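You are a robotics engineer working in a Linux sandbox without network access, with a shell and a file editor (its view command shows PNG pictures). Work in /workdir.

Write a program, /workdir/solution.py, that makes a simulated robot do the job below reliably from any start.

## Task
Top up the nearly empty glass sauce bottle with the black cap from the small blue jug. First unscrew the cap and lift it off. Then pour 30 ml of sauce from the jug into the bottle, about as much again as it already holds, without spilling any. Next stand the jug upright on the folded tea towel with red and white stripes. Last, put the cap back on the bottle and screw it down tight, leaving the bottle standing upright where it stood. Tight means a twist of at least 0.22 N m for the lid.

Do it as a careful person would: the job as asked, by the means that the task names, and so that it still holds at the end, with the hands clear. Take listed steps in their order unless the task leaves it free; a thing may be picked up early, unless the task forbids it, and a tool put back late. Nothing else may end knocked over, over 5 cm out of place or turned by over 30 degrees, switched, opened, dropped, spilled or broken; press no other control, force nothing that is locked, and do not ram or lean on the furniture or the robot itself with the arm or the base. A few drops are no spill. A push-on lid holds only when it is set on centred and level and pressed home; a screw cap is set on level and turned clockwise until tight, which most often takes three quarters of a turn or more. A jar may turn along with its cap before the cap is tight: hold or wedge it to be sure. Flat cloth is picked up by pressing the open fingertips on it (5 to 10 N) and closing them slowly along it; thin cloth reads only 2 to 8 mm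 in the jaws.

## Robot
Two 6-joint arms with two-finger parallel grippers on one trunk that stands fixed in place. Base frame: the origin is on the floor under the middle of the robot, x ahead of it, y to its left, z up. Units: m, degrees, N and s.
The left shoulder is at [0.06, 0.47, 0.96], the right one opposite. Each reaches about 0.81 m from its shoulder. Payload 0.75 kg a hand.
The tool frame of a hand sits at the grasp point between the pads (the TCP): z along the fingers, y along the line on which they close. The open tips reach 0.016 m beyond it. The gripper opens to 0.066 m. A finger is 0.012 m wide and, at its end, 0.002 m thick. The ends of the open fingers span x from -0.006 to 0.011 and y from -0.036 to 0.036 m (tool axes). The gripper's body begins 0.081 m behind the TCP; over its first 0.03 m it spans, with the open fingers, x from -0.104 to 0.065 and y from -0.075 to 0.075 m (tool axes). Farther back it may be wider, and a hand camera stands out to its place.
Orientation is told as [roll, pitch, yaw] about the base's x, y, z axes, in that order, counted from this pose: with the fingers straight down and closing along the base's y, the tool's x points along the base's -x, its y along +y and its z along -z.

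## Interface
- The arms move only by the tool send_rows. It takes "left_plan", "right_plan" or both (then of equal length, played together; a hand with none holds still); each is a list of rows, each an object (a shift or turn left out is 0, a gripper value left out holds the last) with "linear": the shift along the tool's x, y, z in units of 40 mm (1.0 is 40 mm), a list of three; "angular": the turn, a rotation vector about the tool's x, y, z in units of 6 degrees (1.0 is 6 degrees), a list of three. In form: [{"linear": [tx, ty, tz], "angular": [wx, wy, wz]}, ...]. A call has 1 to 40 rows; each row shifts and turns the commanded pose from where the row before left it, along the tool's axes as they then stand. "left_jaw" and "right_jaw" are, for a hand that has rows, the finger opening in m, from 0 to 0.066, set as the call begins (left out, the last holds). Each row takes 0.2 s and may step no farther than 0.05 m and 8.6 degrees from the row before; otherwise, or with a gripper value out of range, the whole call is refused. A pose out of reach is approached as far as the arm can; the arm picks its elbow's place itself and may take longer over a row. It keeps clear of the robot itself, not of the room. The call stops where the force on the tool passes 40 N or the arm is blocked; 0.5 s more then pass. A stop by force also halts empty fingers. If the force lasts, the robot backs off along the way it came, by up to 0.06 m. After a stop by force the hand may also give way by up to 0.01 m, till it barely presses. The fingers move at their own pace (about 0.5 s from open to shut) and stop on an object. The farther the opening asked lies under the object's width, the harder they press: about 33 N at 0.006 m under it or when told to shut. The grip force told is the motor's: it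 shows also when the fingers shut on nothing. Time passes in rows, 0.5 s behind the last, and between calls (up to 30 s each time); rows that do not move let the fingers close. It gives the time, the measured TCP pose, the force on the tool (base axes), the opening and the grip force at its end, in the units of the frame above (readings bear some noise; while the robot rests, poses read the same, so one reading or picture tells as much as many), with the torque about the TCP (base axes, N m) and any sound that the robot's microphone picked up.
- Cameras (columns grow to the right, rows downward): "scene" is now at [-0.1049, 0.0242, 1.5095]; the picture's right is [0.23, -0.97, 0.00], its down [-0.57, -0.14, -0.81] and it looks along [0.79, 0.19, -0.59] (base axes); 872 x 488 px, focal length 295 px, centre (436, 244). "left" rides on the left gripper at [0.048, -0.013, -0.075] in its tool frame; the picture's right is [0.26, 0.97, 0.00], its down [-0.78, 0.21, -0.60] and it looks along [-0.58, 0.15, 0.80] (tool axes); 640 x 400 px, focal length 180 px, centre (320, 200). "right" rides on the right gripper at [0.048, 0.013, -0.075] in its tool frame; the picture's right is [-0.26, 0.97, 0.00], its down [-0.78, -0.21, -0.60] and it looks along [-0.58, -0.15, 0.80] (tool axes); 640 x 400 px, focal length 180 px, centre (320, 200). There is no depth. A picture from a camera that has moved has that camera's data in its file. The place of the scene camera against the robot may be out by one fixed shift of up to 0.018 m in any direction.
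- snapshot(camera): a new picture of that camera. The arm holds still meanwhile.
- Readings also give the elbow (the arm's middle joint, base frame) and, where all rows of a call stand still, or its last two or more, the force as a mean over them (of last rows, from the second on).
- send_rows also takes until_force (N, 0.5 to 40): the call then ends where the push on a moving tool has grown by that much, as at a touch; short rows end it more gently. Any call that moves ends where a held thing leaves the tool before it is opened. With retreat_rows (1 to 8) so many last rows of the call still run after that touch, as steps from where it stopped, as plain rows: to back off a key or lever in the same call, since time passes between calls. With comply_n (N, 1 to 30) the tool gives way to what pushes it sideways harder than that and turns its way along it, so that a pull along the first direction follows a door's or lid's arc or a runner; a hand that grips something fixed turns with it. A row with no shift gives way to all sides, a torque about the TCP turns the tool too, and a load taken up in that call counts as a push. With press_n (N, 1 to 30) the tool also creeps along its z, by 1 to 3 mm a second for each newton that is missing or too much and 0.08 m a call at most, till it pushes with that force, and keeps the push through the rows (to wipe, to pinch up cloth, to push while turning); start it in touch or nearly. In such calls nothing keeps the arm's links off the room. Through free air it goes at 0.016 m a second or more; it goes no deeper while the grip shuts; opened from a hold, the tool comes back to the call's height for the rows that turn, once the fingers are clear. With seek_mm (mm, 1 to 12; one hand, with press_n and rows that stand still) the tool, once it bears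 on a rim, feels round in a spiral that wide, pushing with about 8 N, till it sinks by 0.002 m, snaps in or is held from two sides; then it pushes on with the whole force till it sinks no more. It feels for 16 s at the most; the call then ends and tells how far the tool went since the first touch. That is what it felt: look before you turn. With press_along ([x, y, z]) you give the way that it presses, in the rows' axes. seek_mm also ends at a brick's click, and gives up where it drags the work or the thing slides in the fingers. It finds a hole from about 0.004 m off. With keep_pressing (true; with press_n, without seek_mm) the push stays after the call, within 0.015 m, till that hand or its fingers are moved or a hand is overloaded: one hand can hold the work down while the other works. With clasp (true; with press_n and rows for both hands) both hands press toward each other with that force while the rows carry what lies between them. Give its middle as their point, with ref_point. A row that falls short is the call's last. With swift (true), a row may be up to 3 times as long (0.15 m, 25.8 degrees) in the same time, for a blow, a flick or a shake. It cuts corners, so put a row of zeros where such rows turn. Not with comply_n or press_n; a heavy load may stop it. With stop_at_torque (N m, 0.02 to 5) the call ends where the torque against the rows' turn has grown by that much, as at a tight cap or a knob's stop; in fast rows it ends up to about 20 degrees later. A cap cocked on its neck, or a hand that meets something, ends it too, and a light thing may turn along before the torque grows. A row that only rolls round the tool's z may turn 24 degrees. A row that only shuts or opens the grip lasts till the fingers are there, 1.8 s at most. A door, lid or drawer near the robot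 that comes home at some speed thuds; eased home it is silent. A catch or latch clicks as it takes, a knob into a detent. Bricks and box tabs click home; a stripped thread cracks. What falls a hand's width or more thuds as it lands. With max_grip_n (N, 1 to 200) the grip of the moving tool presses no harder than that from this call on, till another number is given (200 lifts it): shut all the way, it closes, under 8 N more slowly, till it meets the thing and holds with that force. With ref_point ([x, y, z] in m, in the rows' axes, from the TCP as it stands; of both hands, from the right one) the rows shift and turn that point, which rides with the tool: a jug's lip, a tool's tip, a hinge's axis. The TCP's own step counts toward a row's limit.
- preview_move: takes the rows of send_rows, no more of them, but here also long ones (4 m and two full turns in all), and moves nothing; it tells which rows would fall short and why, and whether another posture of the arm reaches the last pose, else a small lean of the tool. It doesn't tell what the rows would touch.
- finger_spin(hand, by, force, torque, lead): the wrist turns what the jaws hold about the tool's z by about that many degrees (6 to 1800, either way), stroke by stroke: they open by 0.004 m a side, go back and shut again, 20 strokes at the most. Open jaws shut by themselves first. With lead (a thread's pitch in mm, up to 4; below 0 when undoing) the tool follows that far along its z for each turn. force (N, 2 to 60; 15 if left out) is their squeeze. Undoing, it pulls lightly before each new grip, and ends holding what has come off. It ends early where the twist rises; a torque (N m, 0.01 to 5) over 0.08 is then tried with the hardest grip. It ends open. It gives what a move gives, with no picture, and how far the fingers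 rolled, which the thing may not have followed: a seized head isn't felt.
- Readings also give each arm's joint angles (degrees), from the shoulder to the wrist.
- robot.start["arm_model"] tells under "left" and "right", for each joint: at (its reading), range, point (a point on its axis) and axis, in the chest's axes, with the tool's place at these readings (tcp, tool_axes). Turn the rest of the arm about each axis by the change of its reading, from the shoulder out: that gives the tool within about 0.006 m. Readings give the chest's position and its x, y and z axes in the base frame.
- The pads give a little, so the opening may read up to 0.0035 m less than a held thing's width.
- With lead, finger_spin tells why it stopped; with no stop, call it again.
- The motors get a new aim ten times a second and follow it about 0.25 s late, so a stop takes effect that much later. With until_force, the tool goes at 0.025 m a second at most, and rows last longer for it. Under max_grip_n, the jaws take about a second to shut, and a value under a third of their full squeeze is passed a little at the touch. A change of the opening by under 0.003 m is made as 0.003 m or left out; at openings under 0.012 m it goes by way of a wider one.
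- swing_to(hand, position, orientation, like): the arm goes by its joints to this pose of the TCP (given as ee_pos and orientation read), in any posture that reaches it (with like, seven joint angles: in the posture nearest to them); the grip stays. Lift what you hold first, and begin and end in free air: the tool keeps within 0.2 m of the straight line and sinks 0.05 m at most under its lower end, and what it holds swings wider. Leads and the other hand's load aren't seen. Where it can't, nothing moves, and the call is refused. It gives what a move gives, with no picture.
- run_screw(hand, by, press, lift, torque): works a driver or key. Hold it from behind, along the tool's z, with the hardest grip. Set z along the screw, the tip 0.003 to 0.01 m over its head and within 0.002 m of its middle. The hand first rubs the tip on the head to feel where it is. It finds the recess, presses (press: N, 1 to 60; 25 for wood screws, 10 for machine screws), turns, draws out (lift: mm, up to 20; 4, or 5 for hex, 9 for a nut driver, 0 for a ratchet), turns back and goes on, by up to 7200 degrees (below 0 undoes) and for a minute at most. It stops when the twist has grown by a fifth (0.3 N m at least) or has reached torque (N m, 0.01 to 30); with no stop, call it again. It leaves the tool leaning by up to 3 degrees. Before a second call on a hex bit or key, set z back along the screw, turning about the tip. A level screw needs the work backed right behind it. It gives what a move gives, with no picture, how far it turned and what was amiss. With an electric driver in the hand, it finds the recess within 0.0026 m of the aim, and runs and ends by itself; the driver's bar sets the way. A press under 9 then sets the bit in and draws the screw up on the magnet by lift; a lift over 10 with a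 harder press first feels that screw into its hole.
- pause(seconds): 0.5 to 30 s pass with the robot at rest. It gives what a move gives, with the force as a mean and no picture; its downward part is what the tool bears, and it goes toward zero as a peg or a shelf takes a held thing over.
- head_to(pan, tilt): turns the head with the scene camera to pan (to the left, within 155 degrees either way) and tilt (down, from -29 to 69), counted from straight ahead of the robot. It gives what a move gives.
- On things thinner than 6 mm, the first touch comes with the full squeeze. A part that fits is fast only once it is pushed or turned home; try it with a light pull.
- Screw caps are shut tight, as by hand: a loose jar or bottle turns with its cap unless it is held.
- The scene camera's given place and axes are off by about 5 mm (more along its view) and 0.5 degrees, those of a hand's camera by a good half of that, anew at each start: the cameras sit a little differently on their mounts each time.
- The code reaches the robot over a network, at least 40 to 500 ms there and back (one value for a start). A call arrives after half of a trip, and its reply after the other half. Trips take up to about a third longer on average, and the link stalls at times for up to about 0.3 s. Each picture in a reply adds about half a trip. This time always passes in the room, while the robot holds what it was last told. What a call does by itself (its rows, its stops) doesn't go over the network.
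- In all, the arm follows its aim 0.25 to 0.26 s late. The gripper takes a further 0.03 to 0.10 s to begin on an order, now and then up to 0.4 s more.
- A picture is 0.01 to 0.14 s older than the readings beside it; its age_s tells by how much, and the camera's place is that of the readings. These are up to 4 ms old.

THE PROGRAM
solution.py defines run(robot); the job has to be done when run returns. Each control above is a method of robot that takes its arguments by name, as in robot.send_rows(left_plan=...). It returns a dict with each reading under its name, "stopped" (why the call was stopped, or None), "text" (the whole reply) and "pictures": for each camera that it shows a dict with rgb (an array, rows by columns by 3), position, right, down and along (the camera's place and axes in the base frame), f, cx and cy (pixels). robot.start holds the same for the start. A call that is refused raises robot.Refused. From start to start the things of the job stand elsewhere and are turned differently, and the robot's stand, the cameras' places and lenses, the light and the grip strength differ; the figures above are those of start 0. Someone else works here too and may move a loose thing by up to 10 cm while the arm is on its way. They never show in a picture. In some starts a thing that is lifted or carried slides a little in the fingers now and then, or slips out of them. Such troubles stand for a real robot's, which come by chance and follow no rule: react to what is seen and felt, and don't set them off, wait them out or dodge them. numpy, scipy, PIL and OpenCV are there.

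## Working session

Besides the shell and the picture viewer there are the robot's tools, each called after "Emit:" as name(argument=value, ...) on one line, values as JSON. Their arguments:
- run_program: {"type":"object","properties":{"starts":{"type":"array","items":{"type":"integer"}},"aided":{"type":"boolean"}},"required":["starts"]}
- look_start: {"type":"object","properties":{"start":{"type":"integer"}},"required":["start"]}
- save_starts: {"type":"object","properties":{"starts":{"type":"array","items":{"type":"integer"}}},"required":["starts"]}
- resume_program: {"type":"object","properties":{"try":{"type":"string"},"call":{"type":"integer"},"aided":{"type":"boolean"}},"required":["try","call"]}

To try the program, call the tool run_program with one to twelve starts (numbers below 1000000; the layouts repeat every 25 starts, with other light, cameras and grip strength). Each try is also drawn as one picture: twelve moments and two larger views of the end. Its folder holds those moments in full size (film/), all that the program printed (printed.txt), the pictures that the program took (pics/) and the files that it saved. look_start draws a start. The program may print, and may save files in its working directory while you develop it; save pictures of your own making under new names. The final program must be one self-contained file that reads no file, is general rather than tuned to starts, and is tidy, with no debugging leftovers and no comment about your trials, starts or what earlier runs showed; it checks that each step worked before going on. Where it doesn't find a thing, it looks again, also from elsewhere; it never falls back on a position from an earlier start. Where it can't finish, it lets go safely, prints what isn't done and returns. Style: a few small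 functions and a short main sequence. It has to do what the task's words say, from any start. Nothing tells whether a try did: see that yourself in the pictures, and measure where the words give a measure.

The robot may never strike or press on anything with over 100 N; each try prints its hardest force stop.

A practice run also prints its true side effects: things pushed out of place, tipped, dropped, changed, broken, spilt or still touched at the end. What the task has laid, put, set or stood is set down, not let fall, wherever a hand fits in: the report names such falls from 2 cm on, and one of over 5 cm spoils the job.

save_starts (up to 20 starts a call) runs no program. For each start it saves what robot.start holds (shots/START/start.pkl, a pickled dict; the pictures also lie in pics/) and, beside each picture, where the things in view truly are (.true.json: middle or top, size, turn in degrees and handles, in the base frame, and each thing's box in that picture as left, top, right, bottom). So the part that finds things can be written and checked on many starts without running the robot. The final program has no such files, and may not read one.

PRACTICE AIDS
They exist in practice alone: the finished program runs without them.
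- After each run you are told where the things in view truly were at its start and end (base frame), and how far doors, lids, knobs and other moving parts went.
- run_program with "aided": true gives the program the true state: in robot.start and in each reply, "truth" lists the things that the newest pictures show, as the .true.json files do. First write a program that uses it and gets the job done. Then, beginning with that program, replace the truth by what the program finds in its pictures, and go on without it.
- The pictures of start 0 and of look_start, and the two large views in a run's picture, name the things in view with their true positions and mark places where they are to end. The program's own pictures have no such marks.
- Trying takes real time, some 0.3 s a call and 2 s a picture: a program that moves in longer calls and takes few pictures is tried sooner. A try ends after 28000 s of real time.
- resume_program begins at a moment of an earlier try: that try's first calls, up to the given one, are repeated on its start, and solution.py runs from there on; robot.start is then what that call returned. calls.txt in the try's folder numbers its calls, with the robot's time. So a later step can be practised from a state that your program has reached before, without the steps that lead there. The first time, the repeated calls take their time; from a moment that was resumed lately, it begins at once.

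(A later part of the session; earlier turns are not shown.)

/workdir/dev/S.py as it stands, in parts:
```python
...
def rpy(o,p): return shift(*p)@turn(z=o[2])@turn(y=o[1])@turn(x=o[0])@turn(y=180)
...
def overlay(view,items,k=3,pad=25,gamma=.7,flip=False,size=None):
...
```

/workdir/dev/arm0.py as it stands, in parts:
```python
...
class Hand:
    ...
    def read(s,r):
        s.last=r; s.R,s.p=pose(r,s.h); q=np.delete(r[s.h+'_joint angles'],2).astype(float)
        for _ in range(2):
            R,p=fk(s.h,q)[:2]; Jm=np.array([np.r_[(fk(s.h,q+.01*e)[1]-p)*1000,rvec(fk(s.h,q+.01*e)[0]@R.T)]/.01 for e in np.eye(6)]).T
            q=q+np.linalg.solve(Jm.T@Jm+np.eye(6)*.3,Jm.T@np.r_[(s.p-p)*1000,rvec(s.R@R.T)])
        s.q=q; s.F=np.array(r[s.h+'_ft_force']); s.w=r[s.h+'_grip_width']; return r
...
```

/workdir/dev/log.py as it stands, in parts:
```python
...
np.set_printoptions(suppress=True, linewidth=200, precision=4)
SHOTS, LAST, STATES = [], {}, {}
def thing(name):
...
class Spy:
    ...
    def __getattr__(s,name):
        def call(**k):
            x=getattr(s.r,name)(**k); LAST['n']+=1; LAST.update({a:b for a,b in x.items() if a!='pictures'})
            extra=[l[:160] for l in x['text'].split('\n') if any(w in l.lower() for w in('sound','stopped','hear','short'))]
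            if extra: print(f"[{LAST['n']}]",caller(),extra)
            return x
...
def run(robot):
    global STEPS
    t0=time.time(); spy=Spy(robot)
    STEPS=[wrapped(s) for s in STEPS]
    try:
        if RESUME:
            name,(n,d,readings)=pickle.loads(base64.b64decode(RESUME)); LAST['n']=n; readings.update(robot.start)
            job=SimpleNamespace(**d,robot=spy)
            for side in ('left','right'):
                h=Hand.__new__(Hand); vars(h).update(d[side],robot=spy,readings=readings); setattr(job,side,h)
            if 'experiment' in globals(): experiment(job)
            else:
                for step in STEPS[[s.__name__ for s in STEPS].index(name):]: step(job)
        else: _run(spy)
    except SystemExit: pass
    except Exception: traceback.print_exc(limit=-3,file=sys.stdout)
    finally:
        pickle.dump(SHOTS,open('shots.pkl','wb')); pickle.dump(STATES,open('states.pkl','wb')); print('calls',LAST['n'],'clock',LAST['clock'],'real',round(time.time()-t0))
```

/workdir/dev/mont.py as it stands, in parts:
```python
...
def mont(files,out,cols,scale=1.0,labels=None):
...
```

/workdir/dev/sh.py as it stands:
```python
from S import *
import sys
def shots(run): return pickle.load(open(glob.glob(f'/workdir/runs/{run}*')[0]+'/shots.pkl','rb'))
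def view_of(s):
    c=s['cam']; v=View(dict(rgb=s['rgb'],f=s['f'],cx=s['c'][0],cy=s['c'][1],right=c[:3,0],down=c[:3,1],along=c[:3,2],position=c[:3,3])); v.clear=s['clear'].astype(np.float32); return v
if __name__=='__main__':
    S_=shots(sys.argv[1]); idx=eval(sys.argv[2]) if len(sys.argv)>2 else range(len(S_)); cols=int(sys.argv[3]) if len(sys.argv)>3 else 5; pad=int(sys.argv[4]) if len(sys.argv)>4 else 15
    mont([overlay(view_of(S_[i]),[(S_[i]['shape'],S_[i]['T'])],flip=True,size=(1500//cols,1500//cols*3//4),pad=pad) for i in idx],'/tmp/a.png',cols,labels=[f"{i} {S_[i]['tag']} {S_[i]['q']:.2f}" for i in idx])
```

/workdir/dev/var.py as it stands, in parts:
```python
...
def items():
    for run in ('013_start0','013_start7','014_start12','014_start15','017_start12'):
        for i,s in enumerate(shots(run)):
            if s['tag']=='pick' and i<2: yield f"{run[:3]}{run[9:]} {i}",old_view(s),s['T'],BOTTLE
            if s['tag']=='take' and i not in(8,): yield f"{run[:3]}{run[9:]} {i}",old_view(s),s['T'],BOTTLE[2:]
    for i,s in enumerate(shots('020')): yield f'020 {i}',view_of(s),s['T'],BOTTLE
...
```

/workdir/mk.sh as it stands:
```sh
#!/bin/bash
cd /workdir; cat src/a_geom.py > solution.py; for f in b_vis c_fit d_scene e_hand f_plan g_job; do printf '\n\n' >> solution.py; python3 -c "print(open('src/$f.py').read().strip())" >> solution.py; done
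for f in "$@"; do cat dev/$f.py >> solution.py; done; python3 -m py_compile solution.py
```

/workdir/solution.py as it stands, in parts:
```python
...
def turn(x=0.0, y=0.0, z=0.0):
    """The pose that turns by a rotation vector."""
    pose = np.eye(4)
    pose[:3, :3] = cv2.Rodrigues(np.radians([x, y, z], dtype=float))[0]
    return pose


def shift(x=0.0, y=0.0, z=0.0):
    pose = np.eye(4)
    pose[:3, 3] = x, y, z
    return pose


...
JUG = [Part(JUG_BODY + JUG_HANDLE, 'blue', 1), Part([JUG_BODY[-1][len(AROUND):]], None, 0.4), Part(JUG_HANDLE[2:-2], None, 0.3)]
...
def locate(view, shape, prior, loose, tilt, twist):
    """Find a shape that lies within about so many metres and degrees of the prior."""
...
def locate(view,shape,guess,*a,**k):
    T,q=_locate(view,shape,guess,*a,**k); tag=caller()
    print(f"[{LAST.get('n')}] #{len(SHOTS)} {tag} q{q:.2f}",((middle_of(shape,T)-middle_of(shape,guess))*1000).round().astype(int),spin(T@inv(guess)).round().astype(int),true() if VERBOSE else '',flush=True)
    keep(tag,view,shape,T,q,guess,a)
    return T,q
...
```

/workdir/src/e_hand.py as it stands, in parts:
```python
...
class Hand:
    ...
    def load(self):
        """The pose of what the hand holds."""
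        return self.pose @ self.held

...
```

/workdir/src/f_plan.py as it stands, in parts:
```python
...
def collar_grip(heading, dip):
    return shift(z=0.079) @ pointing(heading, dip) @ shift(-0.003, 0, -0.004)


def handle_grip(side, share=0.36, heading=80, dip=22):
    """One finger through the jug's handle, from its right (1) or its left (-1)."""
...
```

View /tmp/a.png

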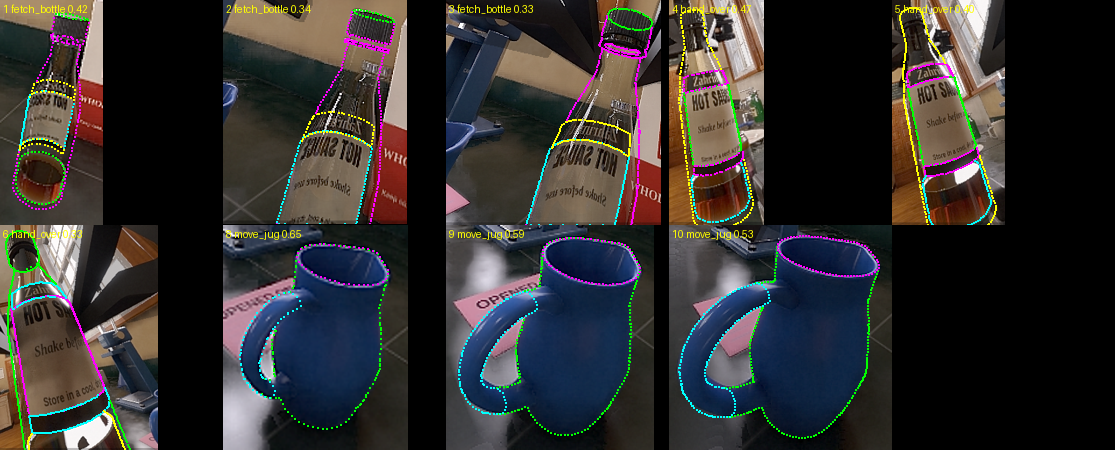

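```bash
cd /workdir; cat > dev/sub.py <<'EOF'
def sub(p,a,b):
    p='/workdir/'+p; s=open(p).read(); assert a in s,(p,a); open(p,'w').write(s.replace(a,b))
def between(p,a,b,new):
    p='/workdir/'+p; s=open(p).read(); i=s.index(a); j=s.index(b,i) if b else len(s); open(p,'w').write(s[:i]+new+s[j:])
EOF
cd dev; python3 - <<'EOF'
from sub import *
sub('src/f_plan.py','shift(z=0.079) @','shift(z=0.083) @')
sub('src/g_job.py','0.057,','0.059,')
sub('dev/log.py',"x=getattr(s.r,name)(**k);","t=time.time(); x=getattr(s.r,name)(**k); SPENT[name]=round(SPENT.get(name,0)+time.time()-t,1);")
sub('dev/log.py',"SHOTS, LAST, STATES = [], {}, {}","SHOTS, LAST, STATES, SPENT = [], {}, {}, {}")
sub('dev/log.py',"round(time.time()-t0))","round(time.time()-t0),SPENT,'cpu',round(time.process_time()),time.strftime('%T',time.gmtime(t0)))")
EOF
cd ..; ./mk.sh log; echo "UNTIL='pour'" >> solution.py
```

```text
(no output)
```

Emit:
run_program(starts=[0,12], aided=true)

```text
start 0: the program ran to its end; ended at 376 s after 126 calls; force stops 0; side effects: cream jug tipped; spilled 7 ml or g; spilled 7 ml, and the words allow no drop; bottle was pushed out of place; cream jug is still touched; something was spilt; picture: runs/023_start0/film.png
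truly, at the start (base frame, m): hot sauce bottle middle [0.542, 0.097, 0.999], turned 124.0 degrees; cream jug middle [0.482, 0.187, 0.965], turned 180.0 degrees; folded tea towel middle [0.366, -0.09, 0.923], turned 151.0 degrees; lid middle [0.542, 0.097, 1.078], turned 124.0 degrees; empty seltzer can middle [0.368, 0.485, 0.976], turned -90.0 degrees; empty seltzer can middle [0.368, 0.4, 0.976], turned -90.0 degrees; empty seltzer can middle [0.368, 0.57, 0.976], turned -90.0 degrees; date stamp middle [0.378, 0.247, 0.954], turned -90.0 degrees; can crusher ram middle [0.628, 0.45, 1.134], slid to -0.0 (shut 0.0, open 0.126); label card middle [0.538, 0.277, 0.916], turned 0.0 degrees; can crusher lever middle [0.675, 0.406, 1.301], turned to -0.0 degrees (shut 0.0, open 115.0)
truly, at the end (base frame, m): hot sauce bottle middle [0.525, -0.228, 0.999], turned -13.0 degrees; cream jug middle [0.379, 0.107, 1.15], turned 170.0 degrees; folded tea towel middle [0.366, -0.09, 0.923], turned 151.0 degrees; lid middle [0.299, 0.467, 1.151], turned -117.0 degrees; empty seltzer can middle [0.368, 0.485, 0.976], turned -90.0 degrees; empty seltzer can middle [0.368, 0.4, 0.976], turned -90.0 degrees; empty seltzer can middle [0.368, 0.57, 0.976], turned -90.0 degrees; date stamp middle [0.378, 0.247, 0.954], turned -90.0 degrees; can crusher ram middle [0.628, 0.45, 1.134], slid to -0.0 (shut 0.0, open 0.126); label card middle [0.538, 0.277, 0.916], turned 0.0 degrees; empty carton middle [0.7, 0.05, 1.032], turned -90.0 degrees; can crusher lever middle [0.675, 0.406, 1.301], turned to -0.0 degrees (shut 0.0, open 115.0); empty carton middle [0.7, -0.065, 1.032], turned -90.0 degrees
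truly, parts that move: can crusher ram slides from 0 (shut) to 126 (open) mm: -0 at the start, -0 to -0 on the way, -0 at the end; can crusher lever turns from 0 (shut) to 115 (open) degrees: -0 at the start, -0 to -0 on the way, -0 at the end; returns cupboard drawer slides from 0 (shut) to 420 (open) mm: 0 at the start, 0 to 0 on the way, 0 at the end
er right grip 0.0464 hot s[ 301   61 1135]y21.0t3 cream[482 187 965]y180.0t0 lid[ 305   61 1215]y21.0t3
[22] hand_over/let_go left grip 0.066 hot s[ 301   61 1135]y21.0t3 cream[482 187 965]y180.0t0 lid[ 306   61 1215]y21.0t3
[25] #6 hand_over/check q0.35 [1 4 2] [-1  0 -1] 
==  move_jug at call 26
[27] #7 move_jug/seek scene q0.54 [481. 180.] -1 
plan take the jug [30, 45] [1.  1.2 0.7 2.1]
plan move the jug [array([0.4, 0.1]), 0] [1.  0.9 1.  1.1 1.3 1.3]
[30] #8 move_jug q0.64 [20 -4  8] [-1 -1 -1] 
[32] #9 move_jug q0.59 [-1  2 -2] [1 0 0] 
[35] #10 move_jug q0.54 [-1  0 -1] [0 0 0] 
[37] move_jug left grip 0.0596 hot s[ 360 -365 1226]y-19.0t1 cream[483 186 965]y179.0t1 lid[ 360 -365 1305]y-19.0t1
[40] #11 move_jug/check q0.47 [-1 -2 -2] [2 1 0] 
[43] #12 move_jug/check q0.42 [0 0 0] [0 0 0] 
[56] #13 move_jug/stand scene q0.22 [405. 101.] -1 [5. 1. 0.]
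[57] move_jug/stand/let_go left grip 0.066 hot s[ 360 -365 1226]y-19.0t1 cream[405 105 965]y-179.0t0 lid[ 359 -365 1306]y-19.0t1
==  unscrew at call 60
[66] #14 unscrew/offer/check q0.33 [0 0 0] [0 0 0] 
[67] #15 unscrew q0.31 [-2 -3 13] [2 1 0] 
[70] #16 unscrew q0.28 [1 0 2] [-1 -1  1] 
[74] #17 unscrew q0.30 [0 0 1] [0 0 2] 
[78] unscrew left grip 0.0286 hot s[ 275   78 1132]y23.0t29 cream[403 105 965]y177.0t0 lid[ 256  112 1201]y24.0t29
[79] #18 unscrew/check q0.29 [0 1 0] [ 0  0 -1] 
[89] #19 unscrew/check q0.32 [-1 -1  0] [ 0 -1 -3] 
==  stand_bottle at call 89
[90] #20 stand_bottle/seek scene q0.54 [403. 100.] -4 
plan take the jug's handle [1] [1.  0.8]
plan stand the bottle [array([ 0.52, -0.22]), 60] [1.8 4.8 3.4 2.1 2.6 2.1 3.1 2.1]
[103] #21 stand_bottle/stand scene q0.24 [ 500. -226.] -105 [-20.  -6.   0.]
[104] stand_bottle/stand/let_go right grip 0.066 hot s[ 525 -228  999]y-13.0t0 cream[403 105 965]y177.0t0 lid[ 298  467 1151]y-117.0t1
==  fetch_jug at call 107
[108] #22 fetch_jug/seek scene q0.53 [403. 100.] -4 
[108] #23 fetch_jug scene q0.32 [ 499. -226.] -105 [-21.  -6.  -0.]
plan take the jug's handle [1] [1.  0.8]
plan pour [0, 110] [1.1 2.  1.4 0.7 1.3 1.3 1.1]
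[111] #24 fetch_jug q0.52 [16 -3 -9] [-1  0 -1] 
[114] #25 fetch_jug q0.56 [-3 19  9] [0 1 3] 
[117] #26 fetch_jug q0.48 [ 2  0 -2] [0 0 1] 
[120] fetch_jug right grip 0.009 hot s[ 525 -228  999]y-13.0t0 cream[404 105 967]y178.0t5 lid[ 298  467 1151]y-117.0t1
[125] #27 fetch_jug/check q0.47 [-1 -3 -1] [-13   2   3] 
==  pour at call 126
calls 126 clock 375.3 real 2304 {'snapshot': 135.4, 'send_rows': 2097.8} cpu 73 21:06:36

start 12: the program ran to its end; ended at 27 s after 6 calls; force stops 0; side effects: none; picture: runs/023_start12/film.png
truly, at the start (base frame, m): hot sauce bottle middle [0.402, 0.006, 0.999], turned -4.0 degrees; cream jug middle [0.482, 0.174, 0.965], turned 180.0 degrees; folded tea towel middle [0.354, -0.166, 0.923], turned -152.0 degrees; lid middle [0.402, 0.006, 1.078], turned -4.0 degrees; empty seltzer can middle [0.368, 0.435, 0.976], turned -90.0 degrees; empty seltzer can middle [0.368, 0.52, 0.976], turned -90.0 degrees; empty seltzer can middle [0.368, 0.35, 0.976], turned -90.0 degrees; date stamp middle [0.378, 0.234, 0.954], turned -90.0 degrees; can crusher ram middle [0.628, 0.4, 1.134], slid to -0.0 (shut 0.0, open 0.126); label card middle [0.538, 0.264, 0.916], turned 0.0 degrees; can crusher lever middle [0.675, 0.356, 1.301], turned to -0.0 degrees (shut 0.0, open 115.0); dirty plate middle [0.458, 0.78, 0.927], turned 180.0 degrees
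truly, at the end (base frame, m): hot sauce bottle middle [0.402, 0.006, 0.999], turned -4.0 degrees; cream jug middle [0.482, 0.174, 0.965], turned 180.0 degrees; folded tea towel middle [0.354, -0.166, 0.923], turned -152.0 degrees; lid middle [0.402, 0.006, 1.078], turned -4.0 degrees; date stamp middle [0.378, 0.234, 0.954], turned -90.0 degrees; empty seltzer can middle [0.368, 0.35, 0.976], turned -90.0 degrees; label card middle [0.538, 0.264, 0.916], turned 0.0 degrees; empty carton middle [0.7, 0.0, 1.032], turned -90.0 degrees; empty carton middle [0.7, -0.115, 1.032], turned -90.0 degrees; returns cupboard drawer middle [0.489, 0.12, 0.751], slid to 0.0 (shut 0.0, open 0.42); empty seltzer can middle [0.368, 0.435, 0.976], turned -90.0 degrees; empty carton middle [0.7, -0.23, 1.032], turned -90.0 degrees
truly, parts that move: can crusher ram slides from 0 (shut) to 126 (open) mm: -0 at the start, -0 to -0 on the way, -0 at the end; can crusher lever turns from 0 (shut) to 115 (open) degrees: -0 at the start, -0 to -0 on the way, -0 at the end; returns cupboard drawer slides from 0 (shut) to 420 (open) mm: 0 at the start, 0 to 0 on the way, 0 at the end
==  fetch_bottle at call 0
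[1] #0 fetch_bottle/seek scene q0.35 [387.  -8.] -92 
plan take the bottle [-20, 30] [1.5 1.3 1.8]
[4] #1 fetch_bottle q0.43 [11  5  9] [ 0 -1 -8] 
[6] #2 fetch_bottle q0.16 [ 1 -7 16] [ 1  0 -3] 
Traceback (most recent call last):
  File "solution.py", line 850, in pick
    pose = take(hand, shape, seen, grip, width, backs)
  File "solution.py", line 839, in take
    pose = hand.find(shape, pose, loose, tilt)
  File "solution.py", line 626, in find
    raise Trouble(f'the {self.name} hand does not see its thing where it should be')
<run_path>.Trouble: the left hand does not see its thing where it should be
calls 6 clock 26.5 real 54 {'snapshot': 3.9, 'send_rows': 30.7} cpu 19 21:06:36
```

```bash
cd /workdir; ls -l --time-style=+%T runs/023_start0/pics/*.png | awk '{printf "%s %s | ",$6,substr($7,22)}'; echo; tail -12 runs/023_start0/calls.txt; ls runs/023_start0/film; cd dev; python3 sh.py 023_start0 "[13,15,16,17,18,19,21,24,26,27]" 5 10; cp /tmp/a.png /tmp/b.png; python3 -c "
from sh import *
S_=shots('023_start12'); F=sorted(glob.glob('../runs/023_start0/film/*'))
mont([overlay(view_of(s),[(s['shape'],s['T'])],flip=True,size=(400,488),pad=40) for s in S_[1:]]+[Image.open(f).crop((300,120,620,420)).resize((480,450)) for f in F[-2:]],'/tmp/a.png',4); print(F[-2:])"
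```

```text
00:00:00 000_left.png | 00:00:00 000_right.png | 00:00:00 000_scene.png | 00:00:00 001_scene.png | 00:00:00 005_left.png | 00:00:00 008_left.png | 00:00:00 016_left.png | 00:00:00 024_right.png | 00:00:00 027_right.png | 00:00:00 036_right.png | 00:00:00 039_scene.png | 00:00:00 043_left.png | 00:00:00 046_left.png | 00:00:00 049_left.png | 00:00:00 056_left.png | 00:00:00 060_left.png | 00:00:00 075_scene.png | 00:00:00 088_right.png | 00:00:00 089_left.png | 00:00:00 093_left.png | 00:00:00 097_left.png | 00:00:00 103_left.png | 00:00:00 116_right.png | 00:00:00 117_scene.png | 00:00:00 131_scene.png | 00:00:00 137_scene.png | 00:00:00 140_right.png | 00:00:00 144_right.png | 00:00:00 147_right.png | 00:00:00 156_right.png | 
115 349.9 s send_rows
116 351.9 s send_rows
117 352.4 s snapshot
118 356.5 s send_rows
119 358.5 s send_rows
120 360.4 s send_rows
121 363.3 s send_rows
122 365.2 s send_rows
123 367.3 s send_rows
124 369.4 s send_rows
125 369.8 s snapshot
126 375.3 s send_rows
00_0s.png
01_24s.png
02_54s.png
03_73s.png
04_96s.png
05_125s.png
06_158s.png
07_190s.png
08_242s.png
09_276s.png
10_320s.png
11_376s.png
['../runs/023_start0/film/10_320s.png', '../runs/023_start0/film/11_376s.png']
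```

View /tmp/a.png

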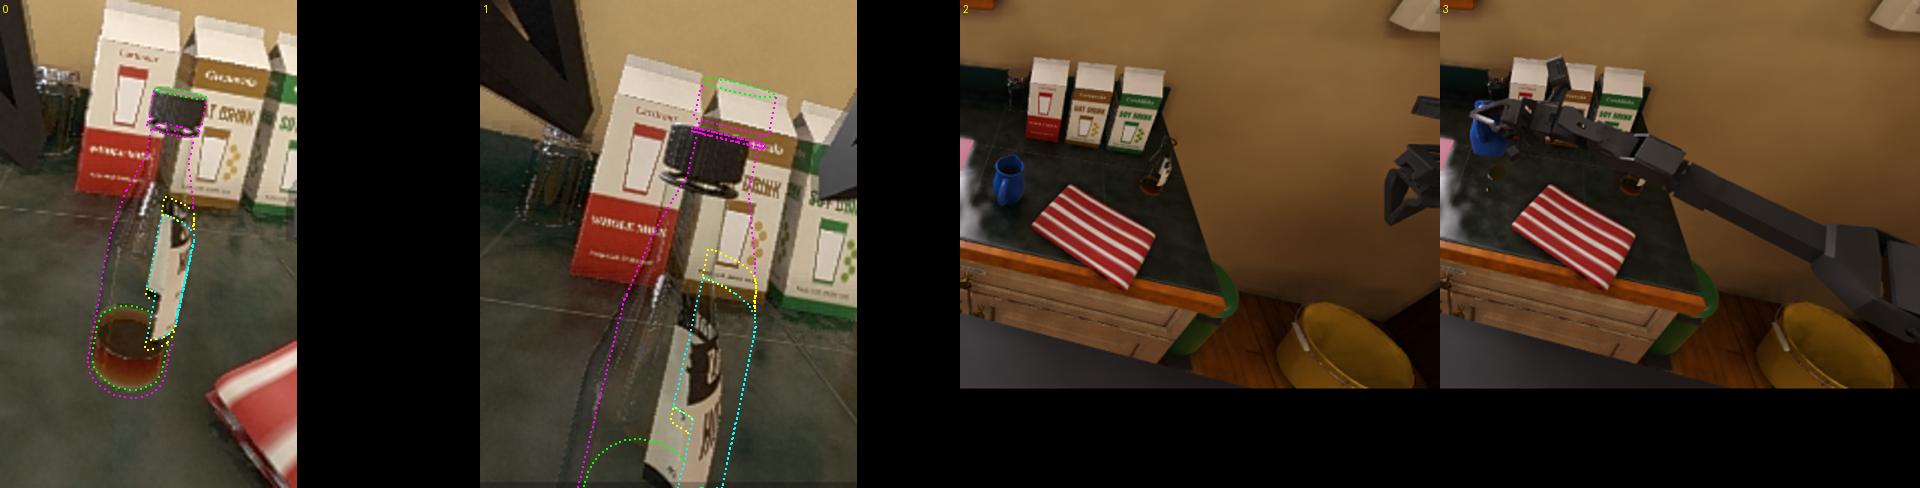

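View /tmp/b.png

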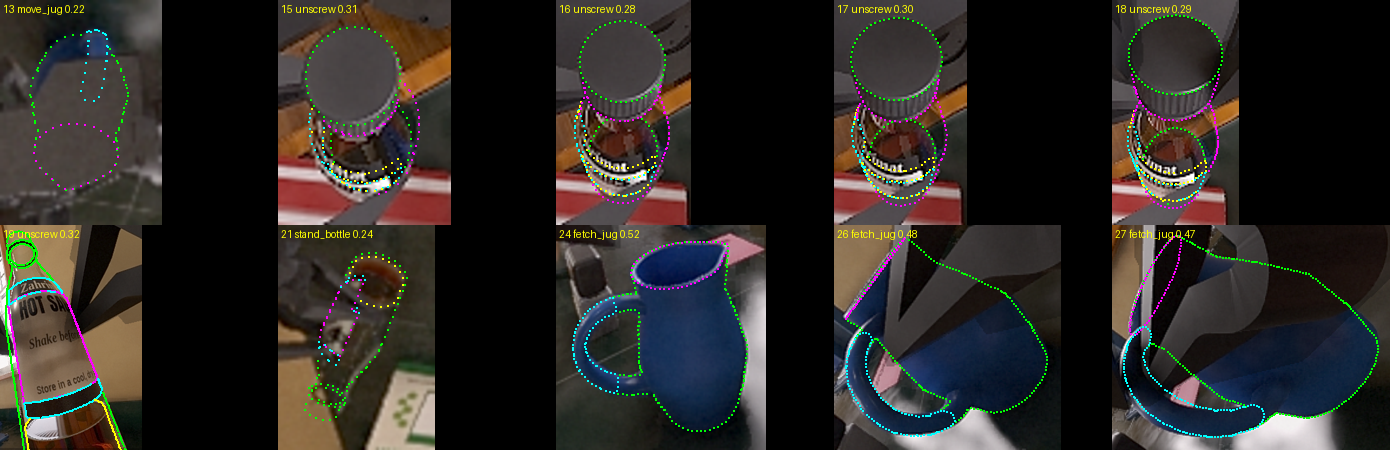

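```bash
cd /workdir; cat dev/loop.py | head -50; cat dev/e7.py; for r in runs/009_start32 runs/008_start0 runs/008_start6 runs/009_start7; do echo == $r; cut -c1-220 $r/printed.txt | head -30; done
```

```text
from S import *
def lattice(x,y,z,n=3): return np.array(list(product(np.linspace(*x,n),np.linspace(*y,n),np.linspace(*z,n))))/1000
def fingers(op):
    P=[]
    for z in np.arange(16,-56,-3.):
        f=lambda v:np.interp(-z,[-16,0,32,55],v)
        for x in np.linspace(f([-2,-6,-17.5,-26]),f([8,11,17.5,26]),5):
            for y in (f([-.6,1,4.5,5]),f([1.5,8,22,28])): P.append([x,y+op*500,z])
    P=np.array(P)/1000; return np.vstack([P,P*[1,-1,1]])
BODYP=np.vstack([lattice((-26,27),(-75,75),(-81,-111),5),lattice((40,62),(-25,25),(-72,-92)),lattice((-110,-26),(-21,21),(-98,-143)),lattice((-40,40),(-40,40),(-111,-240),4)])
HL=handle_line(np.linspace(0,1,60))[0]
def jugdist(P):
    r=np.hypot(P[:,0],P[:,1]); R=np.interp(P[:,2]*1000,[0,16,36.6,59.4,77.3,91.5,100],[26.4,32.5,37.3,33.4,28.8,29.8,30.4])/1000
    body=np.hypot(np.maximum(r-R,0),np.maximum(P[:,2]-.1,0))+np.minimum(r-R,0)*(P[:,2]<.1)
    return np.minimum(body,norm(P[:,None]-HL,axis=2).min(1)-.005)
def grasp(s,head,dip,deep):
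    p,t=[a[0] for a in handle_line([s])]; z=pointing(head,dip)[:3,2]; c=np.cross(z,t); c/=norm(c); x=np.cross(c,z)
    if x[2]>0: c,x=-c,-x
    G=np.eye(4); G[:3]=np.array([x,c,z,p]).T; return G@shift(z=-deep),np.degrees(np.arcsin(z@t)),np.degrees(np.arcsin(c[1]))
if __name__=='__main__':
  for s in (.25,.3,.35,.4,.45,.5,.55,.6):
    p,t=[a[0] for a in handle_line([s])]; print('s',s,(p*1000).round(),'slope',round(np.degrees(np.arctan2(-t[2],-t[0]))))
    for dip in (15,25,35,45):
        out=[]
        for head in (-130,-115,-100,-90,-80,-65,-50):
            G,cr,sk=grasp(s,head,dip,.003)
            best=max((min(jugdist(apply(G@shift(0,oy,-b),np.vstack([fingers(op),BODYP]))).min() for b in (0,.005,.01,.02)),op) for op in (.022,.026,.03,.034) for oy in (0,))
            out.append('%4.1f/%2.0f x%3.0f k%3.0f h%3.0f'%(best[0]*1000,best[1]*1000,cr,sk,apply(G,BODYP)[:,2].min()*1000))
        print('  dip',dip,' | '.join(out))
def run(robot):
    h='left'; A=Hand(robot,h); T=(aim(-50,45),np.array([.45,.2,1.2])); A.swing(*T,flip=False); base=qnear(h,*T,A.q); cur=T
    out=[]
    for k in range(36):
        d=np.ones(6)*(k*.25 if k<16 else 4)*0
        d[0]=min(k,24)*.25
        P=fk(h,base+d)[:2]
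        r=robot.send_rows(left_plan=rows_between(*cur,*P,n=1)+[{}]*(3*(k>12))); cur=P
        R,p=pose(r,h); q=np.delete(r['left_joint angles'],2); Rf,pf=fk(h,q)[:2]
        s=''
        if k%3==0:
            c=A.look(); Rc=np.array([c['right'],c['down'],c['along']]).T
            s='cam',((R.T@(c['position']-p))*1000).round(2),rvec(R.T@Rc).round(2),c['position']
        print(k,r['clock'],(q-base-d).round(2),'fk-read',((pf-p)*1000).round(1),rvec(Rf@R.T).round(2),'read-aim',((p-P[1])*1000).round(1),rvec(R@P[0].T).round(2),*s)
== runs/009_start32
MODE (35, [-0.064, 0, 0.081], 40, 0.036)
  go left [2.4, 3.7] [  9.  30.  74.  62.  96. -62.]
jug [0.5384 0.1537 0.9288] [-0.7 -0.1  4.8] 0.75
  go left [2.2, 0.8] [ 12.  32.  71.  64.  91. -59.]
jug [0.5367 0.1525 0.9269] [-2.7 -0.1  6.9] 0.76
  go left [2.2, 1.6, 2.6, 1.3] [ 14.  30.  77.  66.  86. -63.]
  go left [3.2, 1.3] [ 18.  31.  78.  68.  82. -63.]
32.5
shut w 0.0088 true [0.508, 0.14, 0.968] -172.0 11 read [0.537 0.155 0.977] 2.7
lift w 0.0088 true [0.507, 0.14, 0.983] -172.0 10 read [0.536 0.155 0.994] 2.1
lift w 0.0088 true [0.509, 0.14, 1.025] -171.0 10 read [0.537 0.155 1.037] 2.3
there w 0.0088 true [0.377, 0.073, 1.046] -135.0 9 read [0.391 0.105 1.054] 0.3
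10 w 0.0088 true [0.372, 0.065, 1.052] -136.0 14 read [0.386 0.098 1.056] 10.5
20 w 0.0088 true [0.367, 0.06, 1.065] -136.0 22 read [0.382 0.093 1.065] 20.7
30 w 0.0088 true [0.364, 0.057, 1.083] -137.0 30 read [0.379 0.089 1.079] 29.8
35 w 0.0088 true [0.364, 0.056, 1.087] -136.0 36 read [0.378 0.088 1.081] 35.1
40 w 0.0088 true [0.363, 0.055, 1.094] -136.0 40 read [0.377 0.086 1.086] 39.8
45 w 0.0088 true [0.364, 0.055, 1.1] -136.0 46 read [0.377 0.086 1.09 ] 45.3
50 w 0.0088 true [0.364, 0.055, 1.109] -136.0 50 read [0.376 0.085 1.097] 50.0
55 w 0.0088 true [0.363, 0.056, 1.116] -136.0 56 read [0.375 0.085 1.103] 55.7
60 w 0.0088 true [0.366, 0.059, 1.122] -135.0 60 read [0.377 0.087 1.108] 60.3
65 w 0.0085 true [0.367, 0.059, 1.132] -136.0 65 read [0.377 0.086 1.116] 65.1
70 w 0.0085 true [0.37, 0.062, 1.137] -136.0 69 read [0.379 0.088 1.12 ] 69.8
75 w 0.0085 true [0.372, 0.064, 1.143] -134.0 74 read [0.38  0.089 1.125] 74.6
80 w 0.0085 true [0.375, 0.067, 1.15] -131.0 80 read [0.382 0.091 1.13 ] 80.4
85 w 0.0085 true [0.379, 0.07, 1.152] -124.0 84 read [0.384 0.093 1.132] 85.1
[ 31.56344015   2.36328662 112.00073106 132.74117084  60.18224152
 -15.21868789]
== runs/008_start0
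MODE (45, [0, 0, 0.085], 0, 0)
  go left [1.1, 0.9] [ 53.  -1. 100. -42.  58.  69.]
jug [0.4972 0.1764 0.9236] [ 0.1 -0.1 -2.3] 0.99
  go left [3.1, 1.6] [ 48.   6.  96. -40.  52.  65.]
jug [0.4982 0.1777 0.9224] [ 0.  -1.9 -2.1] 0.99
  go left [2.3, 2.0, 2.1, 2.1] [ 47.   8.  98. -45.  47.  68.]
  go left [2.2, 2.6] [ 45.  13.  96. -46.  44.  69.]
32.8
shut w 0.0606 true [0.482, 0.188, 0.965] -180.0 0 read [0.497 0.178 0.972] 1.9 [ 11.6 -12.6  -0.8]
STOP stopped in row 6 (left hand): the held thing left the tool; the commanded pose is now the measured one
  go left [3.1] [ 45.  10.  88. -39.  52.  58.]
lift w 0.0 true [0.482, 0.19, 0.965] -179.0 0 read [0.497 0.177 1.035] 2.0 [1.3 0.9 0.4]
  go left [2.7, 1.8] [ 31.   3.  93.  42.  64. -72.]
there w 0.0 true [0.482, 0.19, 0.965] -179.0 0 read [0.381 0.138 1.049] 0.2 [15.  -8.4  3.1]
  go right [3.6, 1.2] [60.  7. 95.  0. 27. -1.]
10 w 0.0 true [0.482, 0.19, 0.965] -179.0 0 read [0.38  0.146 1.058] 10.0 [-12.6   8.1  -7.2]
20 w 0.0 true [0.482, 0.19, 0.965] -179.0 0 read [0.38  0.153 1.066] 20.0 [15.4 -9.9  7.6]
30 w 0.0 true [0.482, 0.19, 0.965] -179.0 0 read [0.381 0.158 1.075] 29.8 [ 12.8 -12.4   6.7]
35 w 0.0 true [0.482, 0.19, 0.965] -179.0 0 read [0.381 0.16  1.08 ] 35.0 [ 3.5 -3.5  7.5]
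40 w 0.0 true [0.482, 0.19, 0.965] -179.0 0 read [0.379 0.161 1.087] 40.0 [-15.   15.5 -14.1]
45 w 0.0 true [0.482, 0.19, 0.965] -179.0 0 read [0.38  0.163 1.092] 44.8 [-16.9  17.3 -15.7]
== runs/008_start6
MODE (50, [0, 0, 0.085], 180, 0)
  go left [1.3, 2.3] [ 60.  -8. 105. -27.  51.  44.]
jug [0.3776 0.143  0.9079] [  1.5  -6.3 152.9] 0.95
  go left [1.8, 1.9] [ 58.  -5. 108. -29.  49.  44.]
jug [0.3783 0.1412 0.9066] [  1.8  -6.2 150.7] 0.94
  go left [1.4, 2.1, 0.9, 1.3] [ 56.  -2. 109. -28.  44.  41.]
  go left [1.3, 1.1] [ 54.   2. 109. -29.  38.  41.]
32.9
shut w 0.0624 true [0.388, 0.11, 0.965] -27.0 0 read [0.378 0.137 0.956] 4.7 [ 3.3 -5.1  0. ]
  go left [7.3, 1.3] [ 54.  -0. 100. -24.  49.  34.]
lift w 0.0624 true [0.391, 0.112, 1.026] -27.0 0 read [0.379 0.137 1.016] 4.9 [  2.4  -0.6 -14. ]
  go left [0.7, 1.0] [50.  8. 84. -4. 48.  6.]
there w 0.0624 true [0.418, 0.047, 1.063] -41.0 4 read [0.408 0.073 1.051] 0.3 [ 12.  -12.6   0.2]
  go right [2.2, 1.7] [60.  6. 95.  1. 26. -1.]
10 w 0.0622 true [0.42, 0.042, 1.073] -42.0 8 read [0.414 0.068 1.057] 10.4 [ 13.3 -16.2   0.7]
20 w 0.062 true [0.418, 0.039, 1.084] -43.0 7 read [0.418 0.063 1.068] 20.4 [ 10.8 -14.6  -0.9]
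30 w 0.0616 true [0.408, 0.032, 1.087] -46.0 10 read [0.42  0.058 1.078] 30.6 [-0.3 -0.5  0.1]
35 w 0.0616 true [0.409, 0.038, 1.077] -45.0 10 read [0.423 0.058 1.081] 34.9 [ 2.3 -3.9 -7.7]
40 w 0.0614 true [0.411, 0.039, 1.077] -45.0 10 read [0.423 0.056 1.085] 39.7 [-11.8   9.6  -8.8]
45 w 0.0612 true [0.413, 0.039, 1.083] -45.0 10 read [0.424 0.055 1.092] 45.4 [  0.7   0.8 -12.1]
50 w 0.061 true [0.413, 0.04, 1.085] -45.0 8 read [0.425 0.055 1.098] 50.3 [-8.  11.6 -5. ]
55 w 0.0608 true [0.414, 0.041, 1.088] -45.0 7 read [0.425 0.056 1.102] 55.0 [ 2.  -0.4  2.9]
60 w 0.0606 true [0.412, 0.04, 1.092] -46.0 7 read [0.424 0.055 1.108] 59.9 [ 1.  -1.6  4.3]
65 w 0.0604 true [0.413, 0.041, 1.094] -46.0 6 read [0.425 0.056 1.111] 64.8 [ 10.6 -13.3 -11.4]
70 w 0.0602 true [0.408, 0.041, 1.101] -47.0 6 read [0.42  0.057 1.12 ] 70.2 [ 1.1 -2.2  5. ]
75 w 0.0602 true [0.41, 0.041, 1.106] -47.0 10 read [0.421 0.058 1.125] 75.1 [-9.7 10.  -1. ]
Traceback (most recent call last):
== runs/009_start7
MODE (45, [-0.071, 0, 0.063], 0, 0.036)
  go left [4.7, 1.3] [ 17.   7.  96.  47.  67. -86.]
jug [0.5329 0.1565 0.9248] [-1.9  0.3  1.6] 0.71
  go left [1.1, 1.5] [ 18.  14.  91.  49.  65. -87.]
jug [0.533  0.1569 0.9225] [-1.8  0.2  2.9] 0.75
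  go left [3.2, 1.6, 2.6, 2.3] [ 20.  15.  93.  50.  61. -88.]
  go left [4.3, 3.6] [ 23.  18.  93.  51.  57. -88.]
26.3
shut w 0.0 true [0.502, 0.144, 0.965] -163.0 0 read [0.533 0.158 0.972] 1.8
lift w 0.0 true [0.502, 0.144, 0.965] -163.0 0 read [0.534 0.158 0.994] 1.9
lift w 0.0 true [0.502, 0.144, 0.965] -163.0 0 read [0.534 0.158 1.033] 1.8
there w 0.0 true [0.502, 0.144, 0.965] -163.0 0 read [0.393 0.102 1.051] 0.4
10 w 0.0 true [0.502, 0.144, 0.965] -163.0 0 read [0.386 0.099 1.055] 9.8
20 w 0.0 true [0.502, 0.144, 0.965] -163.0 0 read [0.383 0.093 1.067] 19.8
30 w 0.0 true [0.502, 0.144, 0.965] -163.0 0 read [0.378 0.09  1.075] 30.1
35 w 0.0 true [0.502, 0.144, 0.965] -163.0 0 read [0.378 0.088 1.081] 35.3
40 w 0.0 true [0.502, 0.144, 0.965] -163.0 0 read [0.377 0.088 1.085] 40.2
45 w 0.0 true [0.502, 0.144, 0.965] -163.0 0 read [0.375 0.086 1.09 ] 45.8
50 w 0.0 true [0.502, 0.144, 0.965] -163.0 0 read [0.374 0.086 1.096] 50.3
55 w 0.0 true [0.502, 0.144, 0.965] -163.0 0 read [0.375 0.085 1.103] 55.5
60 w 0.0 true [0.502, 0.144, 0.965] -163.0 0 read [0.376 0.085 1.108] 60.3
65 w 0.0 true [0.502, 0.144, 0.965] -163.0 0 read [0.376 0.087 1.114] 65.2
70 w 0.0 true [0.502, 0.144, 0.965] -163.0 0 read [0.377 0.088 1.118] 70.0
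75 w 0.0 true [0.502, 0.144, 0.965] -163.0 0 read [0.379 0.089 1.125] 75.3
80 w 0.0 true [0.502, 0.144, 0.965] -163.0 0 read [0.38 0.09 1.13] 80.8
85 w 0.0 true [0.502, 0.144, 0.965] -163.0 0 read [0.384 0.093 1.134] 85.4
[28.69637376  2.32915392 95.46001172 91.28372835 61.34320467 -9.15400047]
```

```bash
cd /workdir/dev; python3 -c "
from sh import *
S_=shots('023_start0'); print(handle_grip(1).round(3))
for s in S_[26:]:
    r=s['readings']; P=rpy(r['right_orientation'],r['right_ee_pos']); print((inv(s['T'])@P).round(3), r['right_grip_width'],r['right_grasp_force'],r['right_joint angles'])
n,d,r=pickle.load(open('../runs/023_start0/states.pkl','rb'))['pour']; print({k:v for k,v in r.items() if k[:5]=='right'}); print([t for t in r['truth'] if t['name']=='cream jug'])
P=rpy(r['right_orientation'],r['right_ee_pos']); print((P@d['right']['held']).round(3))
im=Image.open('../runs/023_start0/film.png'); print(im.size); a=Image.open('../runs/023_start0/film/11_376s.png').crop((280,140,420,300)).resize((700,800),Image.BICUBIC); mont([a,im.crop((640,600,1280,1000))],'/tmp/a.png',2)
"
```

```text
[[-0.736 -0.658  0.161 -0.063]
 [-0.142  0.382  0.913 -0.002]
 [-0.662  0.649 -0.375  0.083]
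 [ 0.     0.     0.     1.   ]]
[[-0.741 -0.647  0.179 -0.069]
 [-0.116  0.386  0.915 -0.027]
 [-0.661  0.658 -0.361  0.098]
 [ 0.     0.     0.     1.   ]] 0.032 0.0 [56.2, 24.7, 0.0, 88.2, 84.7, 20.9, -48.2]
[[-0.718 -0.665  0.207 -0.062]
 [ 0.04   0.258  0.965  0.002]
 [-0.695  0.701 -0.159  0.082]
 [ 0.     0.     0.     1.   ]] 0.008 33.0 [56.8, 28.9, 0.0, 79.3, 70.8, 22.4, -33.3]
{'right_ee_pos': [0.3515, 0.1201, 1.193], 'right_orientation': [76.7, -44.1, -6.1], 'right_ft_force': [11.2, 15.4, -0.4], 'right_moment': [-0.22, 0.26, 0.4], 'right_grip_width': 0.0082, 'right_grasp_force': 32.4, 'right_joint angles': [59.2, 21.7, 0.0, 66.5, 53.3, 19.1, -9.3], 'right_elbow': [0.1451, -0.3269, 1.2169], 'right_mean force': [-1.08, -0.79, -0.51], "right joints allow a turn about the tool's z of": [180.0, -160.0]}
[{'name': 'cream jug', 'centre': [0.379, 0.107, 1.15], 'size': [0.115, 0.075, 0.1], 'yaw': 170.0, 'tilt': 39, 'foot_top_z': [1.071, 1.23], 'handles': [[0.346, 0.115, 1.193]]}]
[[ 0.998  0.057 -0.     0.414]
 [-0.057  0.998  0.006  0.114]
 [ 0.001 -0.006  1.     1.111]
 [ 0.     0.     0.     1.   ]]
(1280, 1000)
```

View /tmp/a.png

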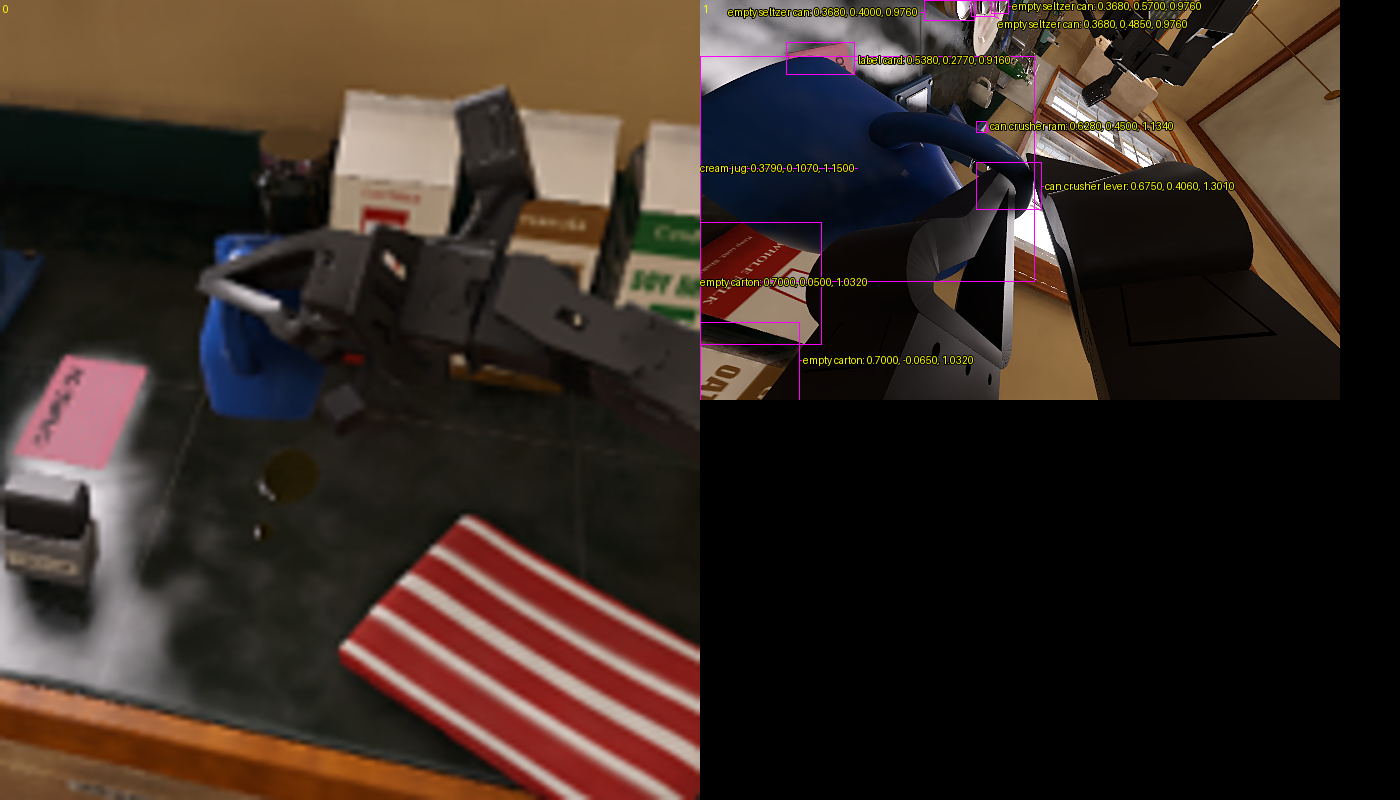

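```bash
cd /workdir; tail -32 runs/009_start32/solution.py | cut -c1-260; grep -n "def aim" -A4 dev/lib0.py; cd dev; python3 -c "
from sh import *
S_=shots('023_start0'); s=S_[27]; r=s['readings']; P=rpy(r['right_orientation'],r['right_ee_pos'])
v=view_of(s); im=np.array(Image.open('../runs/023_start0/film.png').convert('RGB').crop((640,600,1280,1000))); v.rgb=im.astype(np.float32)
g=s['T']@shift(-.063,0,.083)@turn(y=35)@shift(.063,0,-.083)
T,q=locate(v,JUG,g,.015,15,15); print(q,(inv(T)@P).round(3))
mont([overlay(v,[(JUG,T)],flip=True,size=(700,600),pad=40),overlay(view_of(s),[(JUG,s['T'])],flip=True,size=(700,600),pad=40)],'/tmp/a.png',2)
"
```

```text
VERB=True
LOG=[]
PANS=[8.6,-1.4];MODES=[(45,[-.071,0,.063],0,.036),(35,[-.064,0,.081],40,.036)]
def run(robot):
    A=Hand(robot,'left');B=Hand(robot,'right')
    t=thing(robot.start,'cream jug'); pj=np.array(t['centre'])-[0,0,.05]; Rj=rot([0,0,t['yaw']+180])
    m=int(np.argmin([abs(robot.start['head pan, tilt'][0]-x) for x in PANS]))
    pit,pt,al,jaw=MODES[m]
    print('MODE',MODES[m])
    def tgt(back): R=Rj@rot([0,al,0])@aim(-90,pit); return R,pj+Rj@pt-R[:,2]*back
    R,p=tgt(.10); A.swing(R,p+[0,0,.03],flip=False)
    for back in (.09,.05):
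        A.go(*tgt(back),n=1); Rj,pj,q=fit_jug(A.look(),Rj,pj); print('jug',pj.round(4),rvec(Rj).round(1),round(q,2))
    A.go(*tgt(.035),jaw=jaw); A.go(*tgt(-.002),step=.008,n=1); A.look(); A.grip(0); print(A.last['left_grasp_force'])
    def rep(tag):
        t=thing(A.last,'cream jug'); Rr=A.R@Rh
        print(tag,'w',A.w,'true',t['centre'],t['yaw'],t['tilt'],'read',(A.p+A.R@(ph+Rh[:,2]*.05)).round(3),round(np.degrees(np.arccos(Rr[2,2])),1))
    Rh,ph=A.R.T@Rj,A.R.T@(pj-A.p); rep('shut')
    global VERB; VERB=False
    A.go(A.R,A.p+[0,0,.02],n=1,step=.008); rep('lift')
    A.go(A.R,A.p+[0,0,.04],n=1); rep('lift'); A.look()
    LIP=np.array([.0385,0,.1]); W=np.array([.42,.13,1.1]); az=45
    def pp(tilt):
        Rj=rot([0,0,az])@rot([0,tilt,0]); R=Rj@Rh.T; return R,W-Rj@LIP-R@ph
    A.go(*pp(0),n=1); rep('there')
    B.swing(aim(80,40),[.38,-.12,1.15]); B.go(aim(80,38),[.40,-.03,1.08],n=1)
    for tilt in range(10,90,5):
        if tilt<30 and tilt%10: continue
        try: A.go(*pp(tilt),n=1,turn=3); rep(tilt)
        except RuntimeError as e: print(e); break
        if tilt>=40: B.look()
    print(A.q); A.look()
13:def aim(az,pitch,roll=0):
14-    "fingers toward azimuth az, pitch below horizontal; roll 0: camera below"
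15-    return rot([0,0,az])@rot([0,pitch-90,0])@R0@rot([0,0,roll])
16-SIGN={'left':-1,'right':1}
17-SH={'left':np.array([.06,.47,.96]),'right':np.array([.06,-.47,.96])}
0.3562714265820686 [[-0.164 -0.96   0.226 -0.069]
 [ 0.179  0.196  0.964  0.003]
 [-0.97   0.199  0.14   0.073]
 [ 0.     0.     0.     1.   ]]
```

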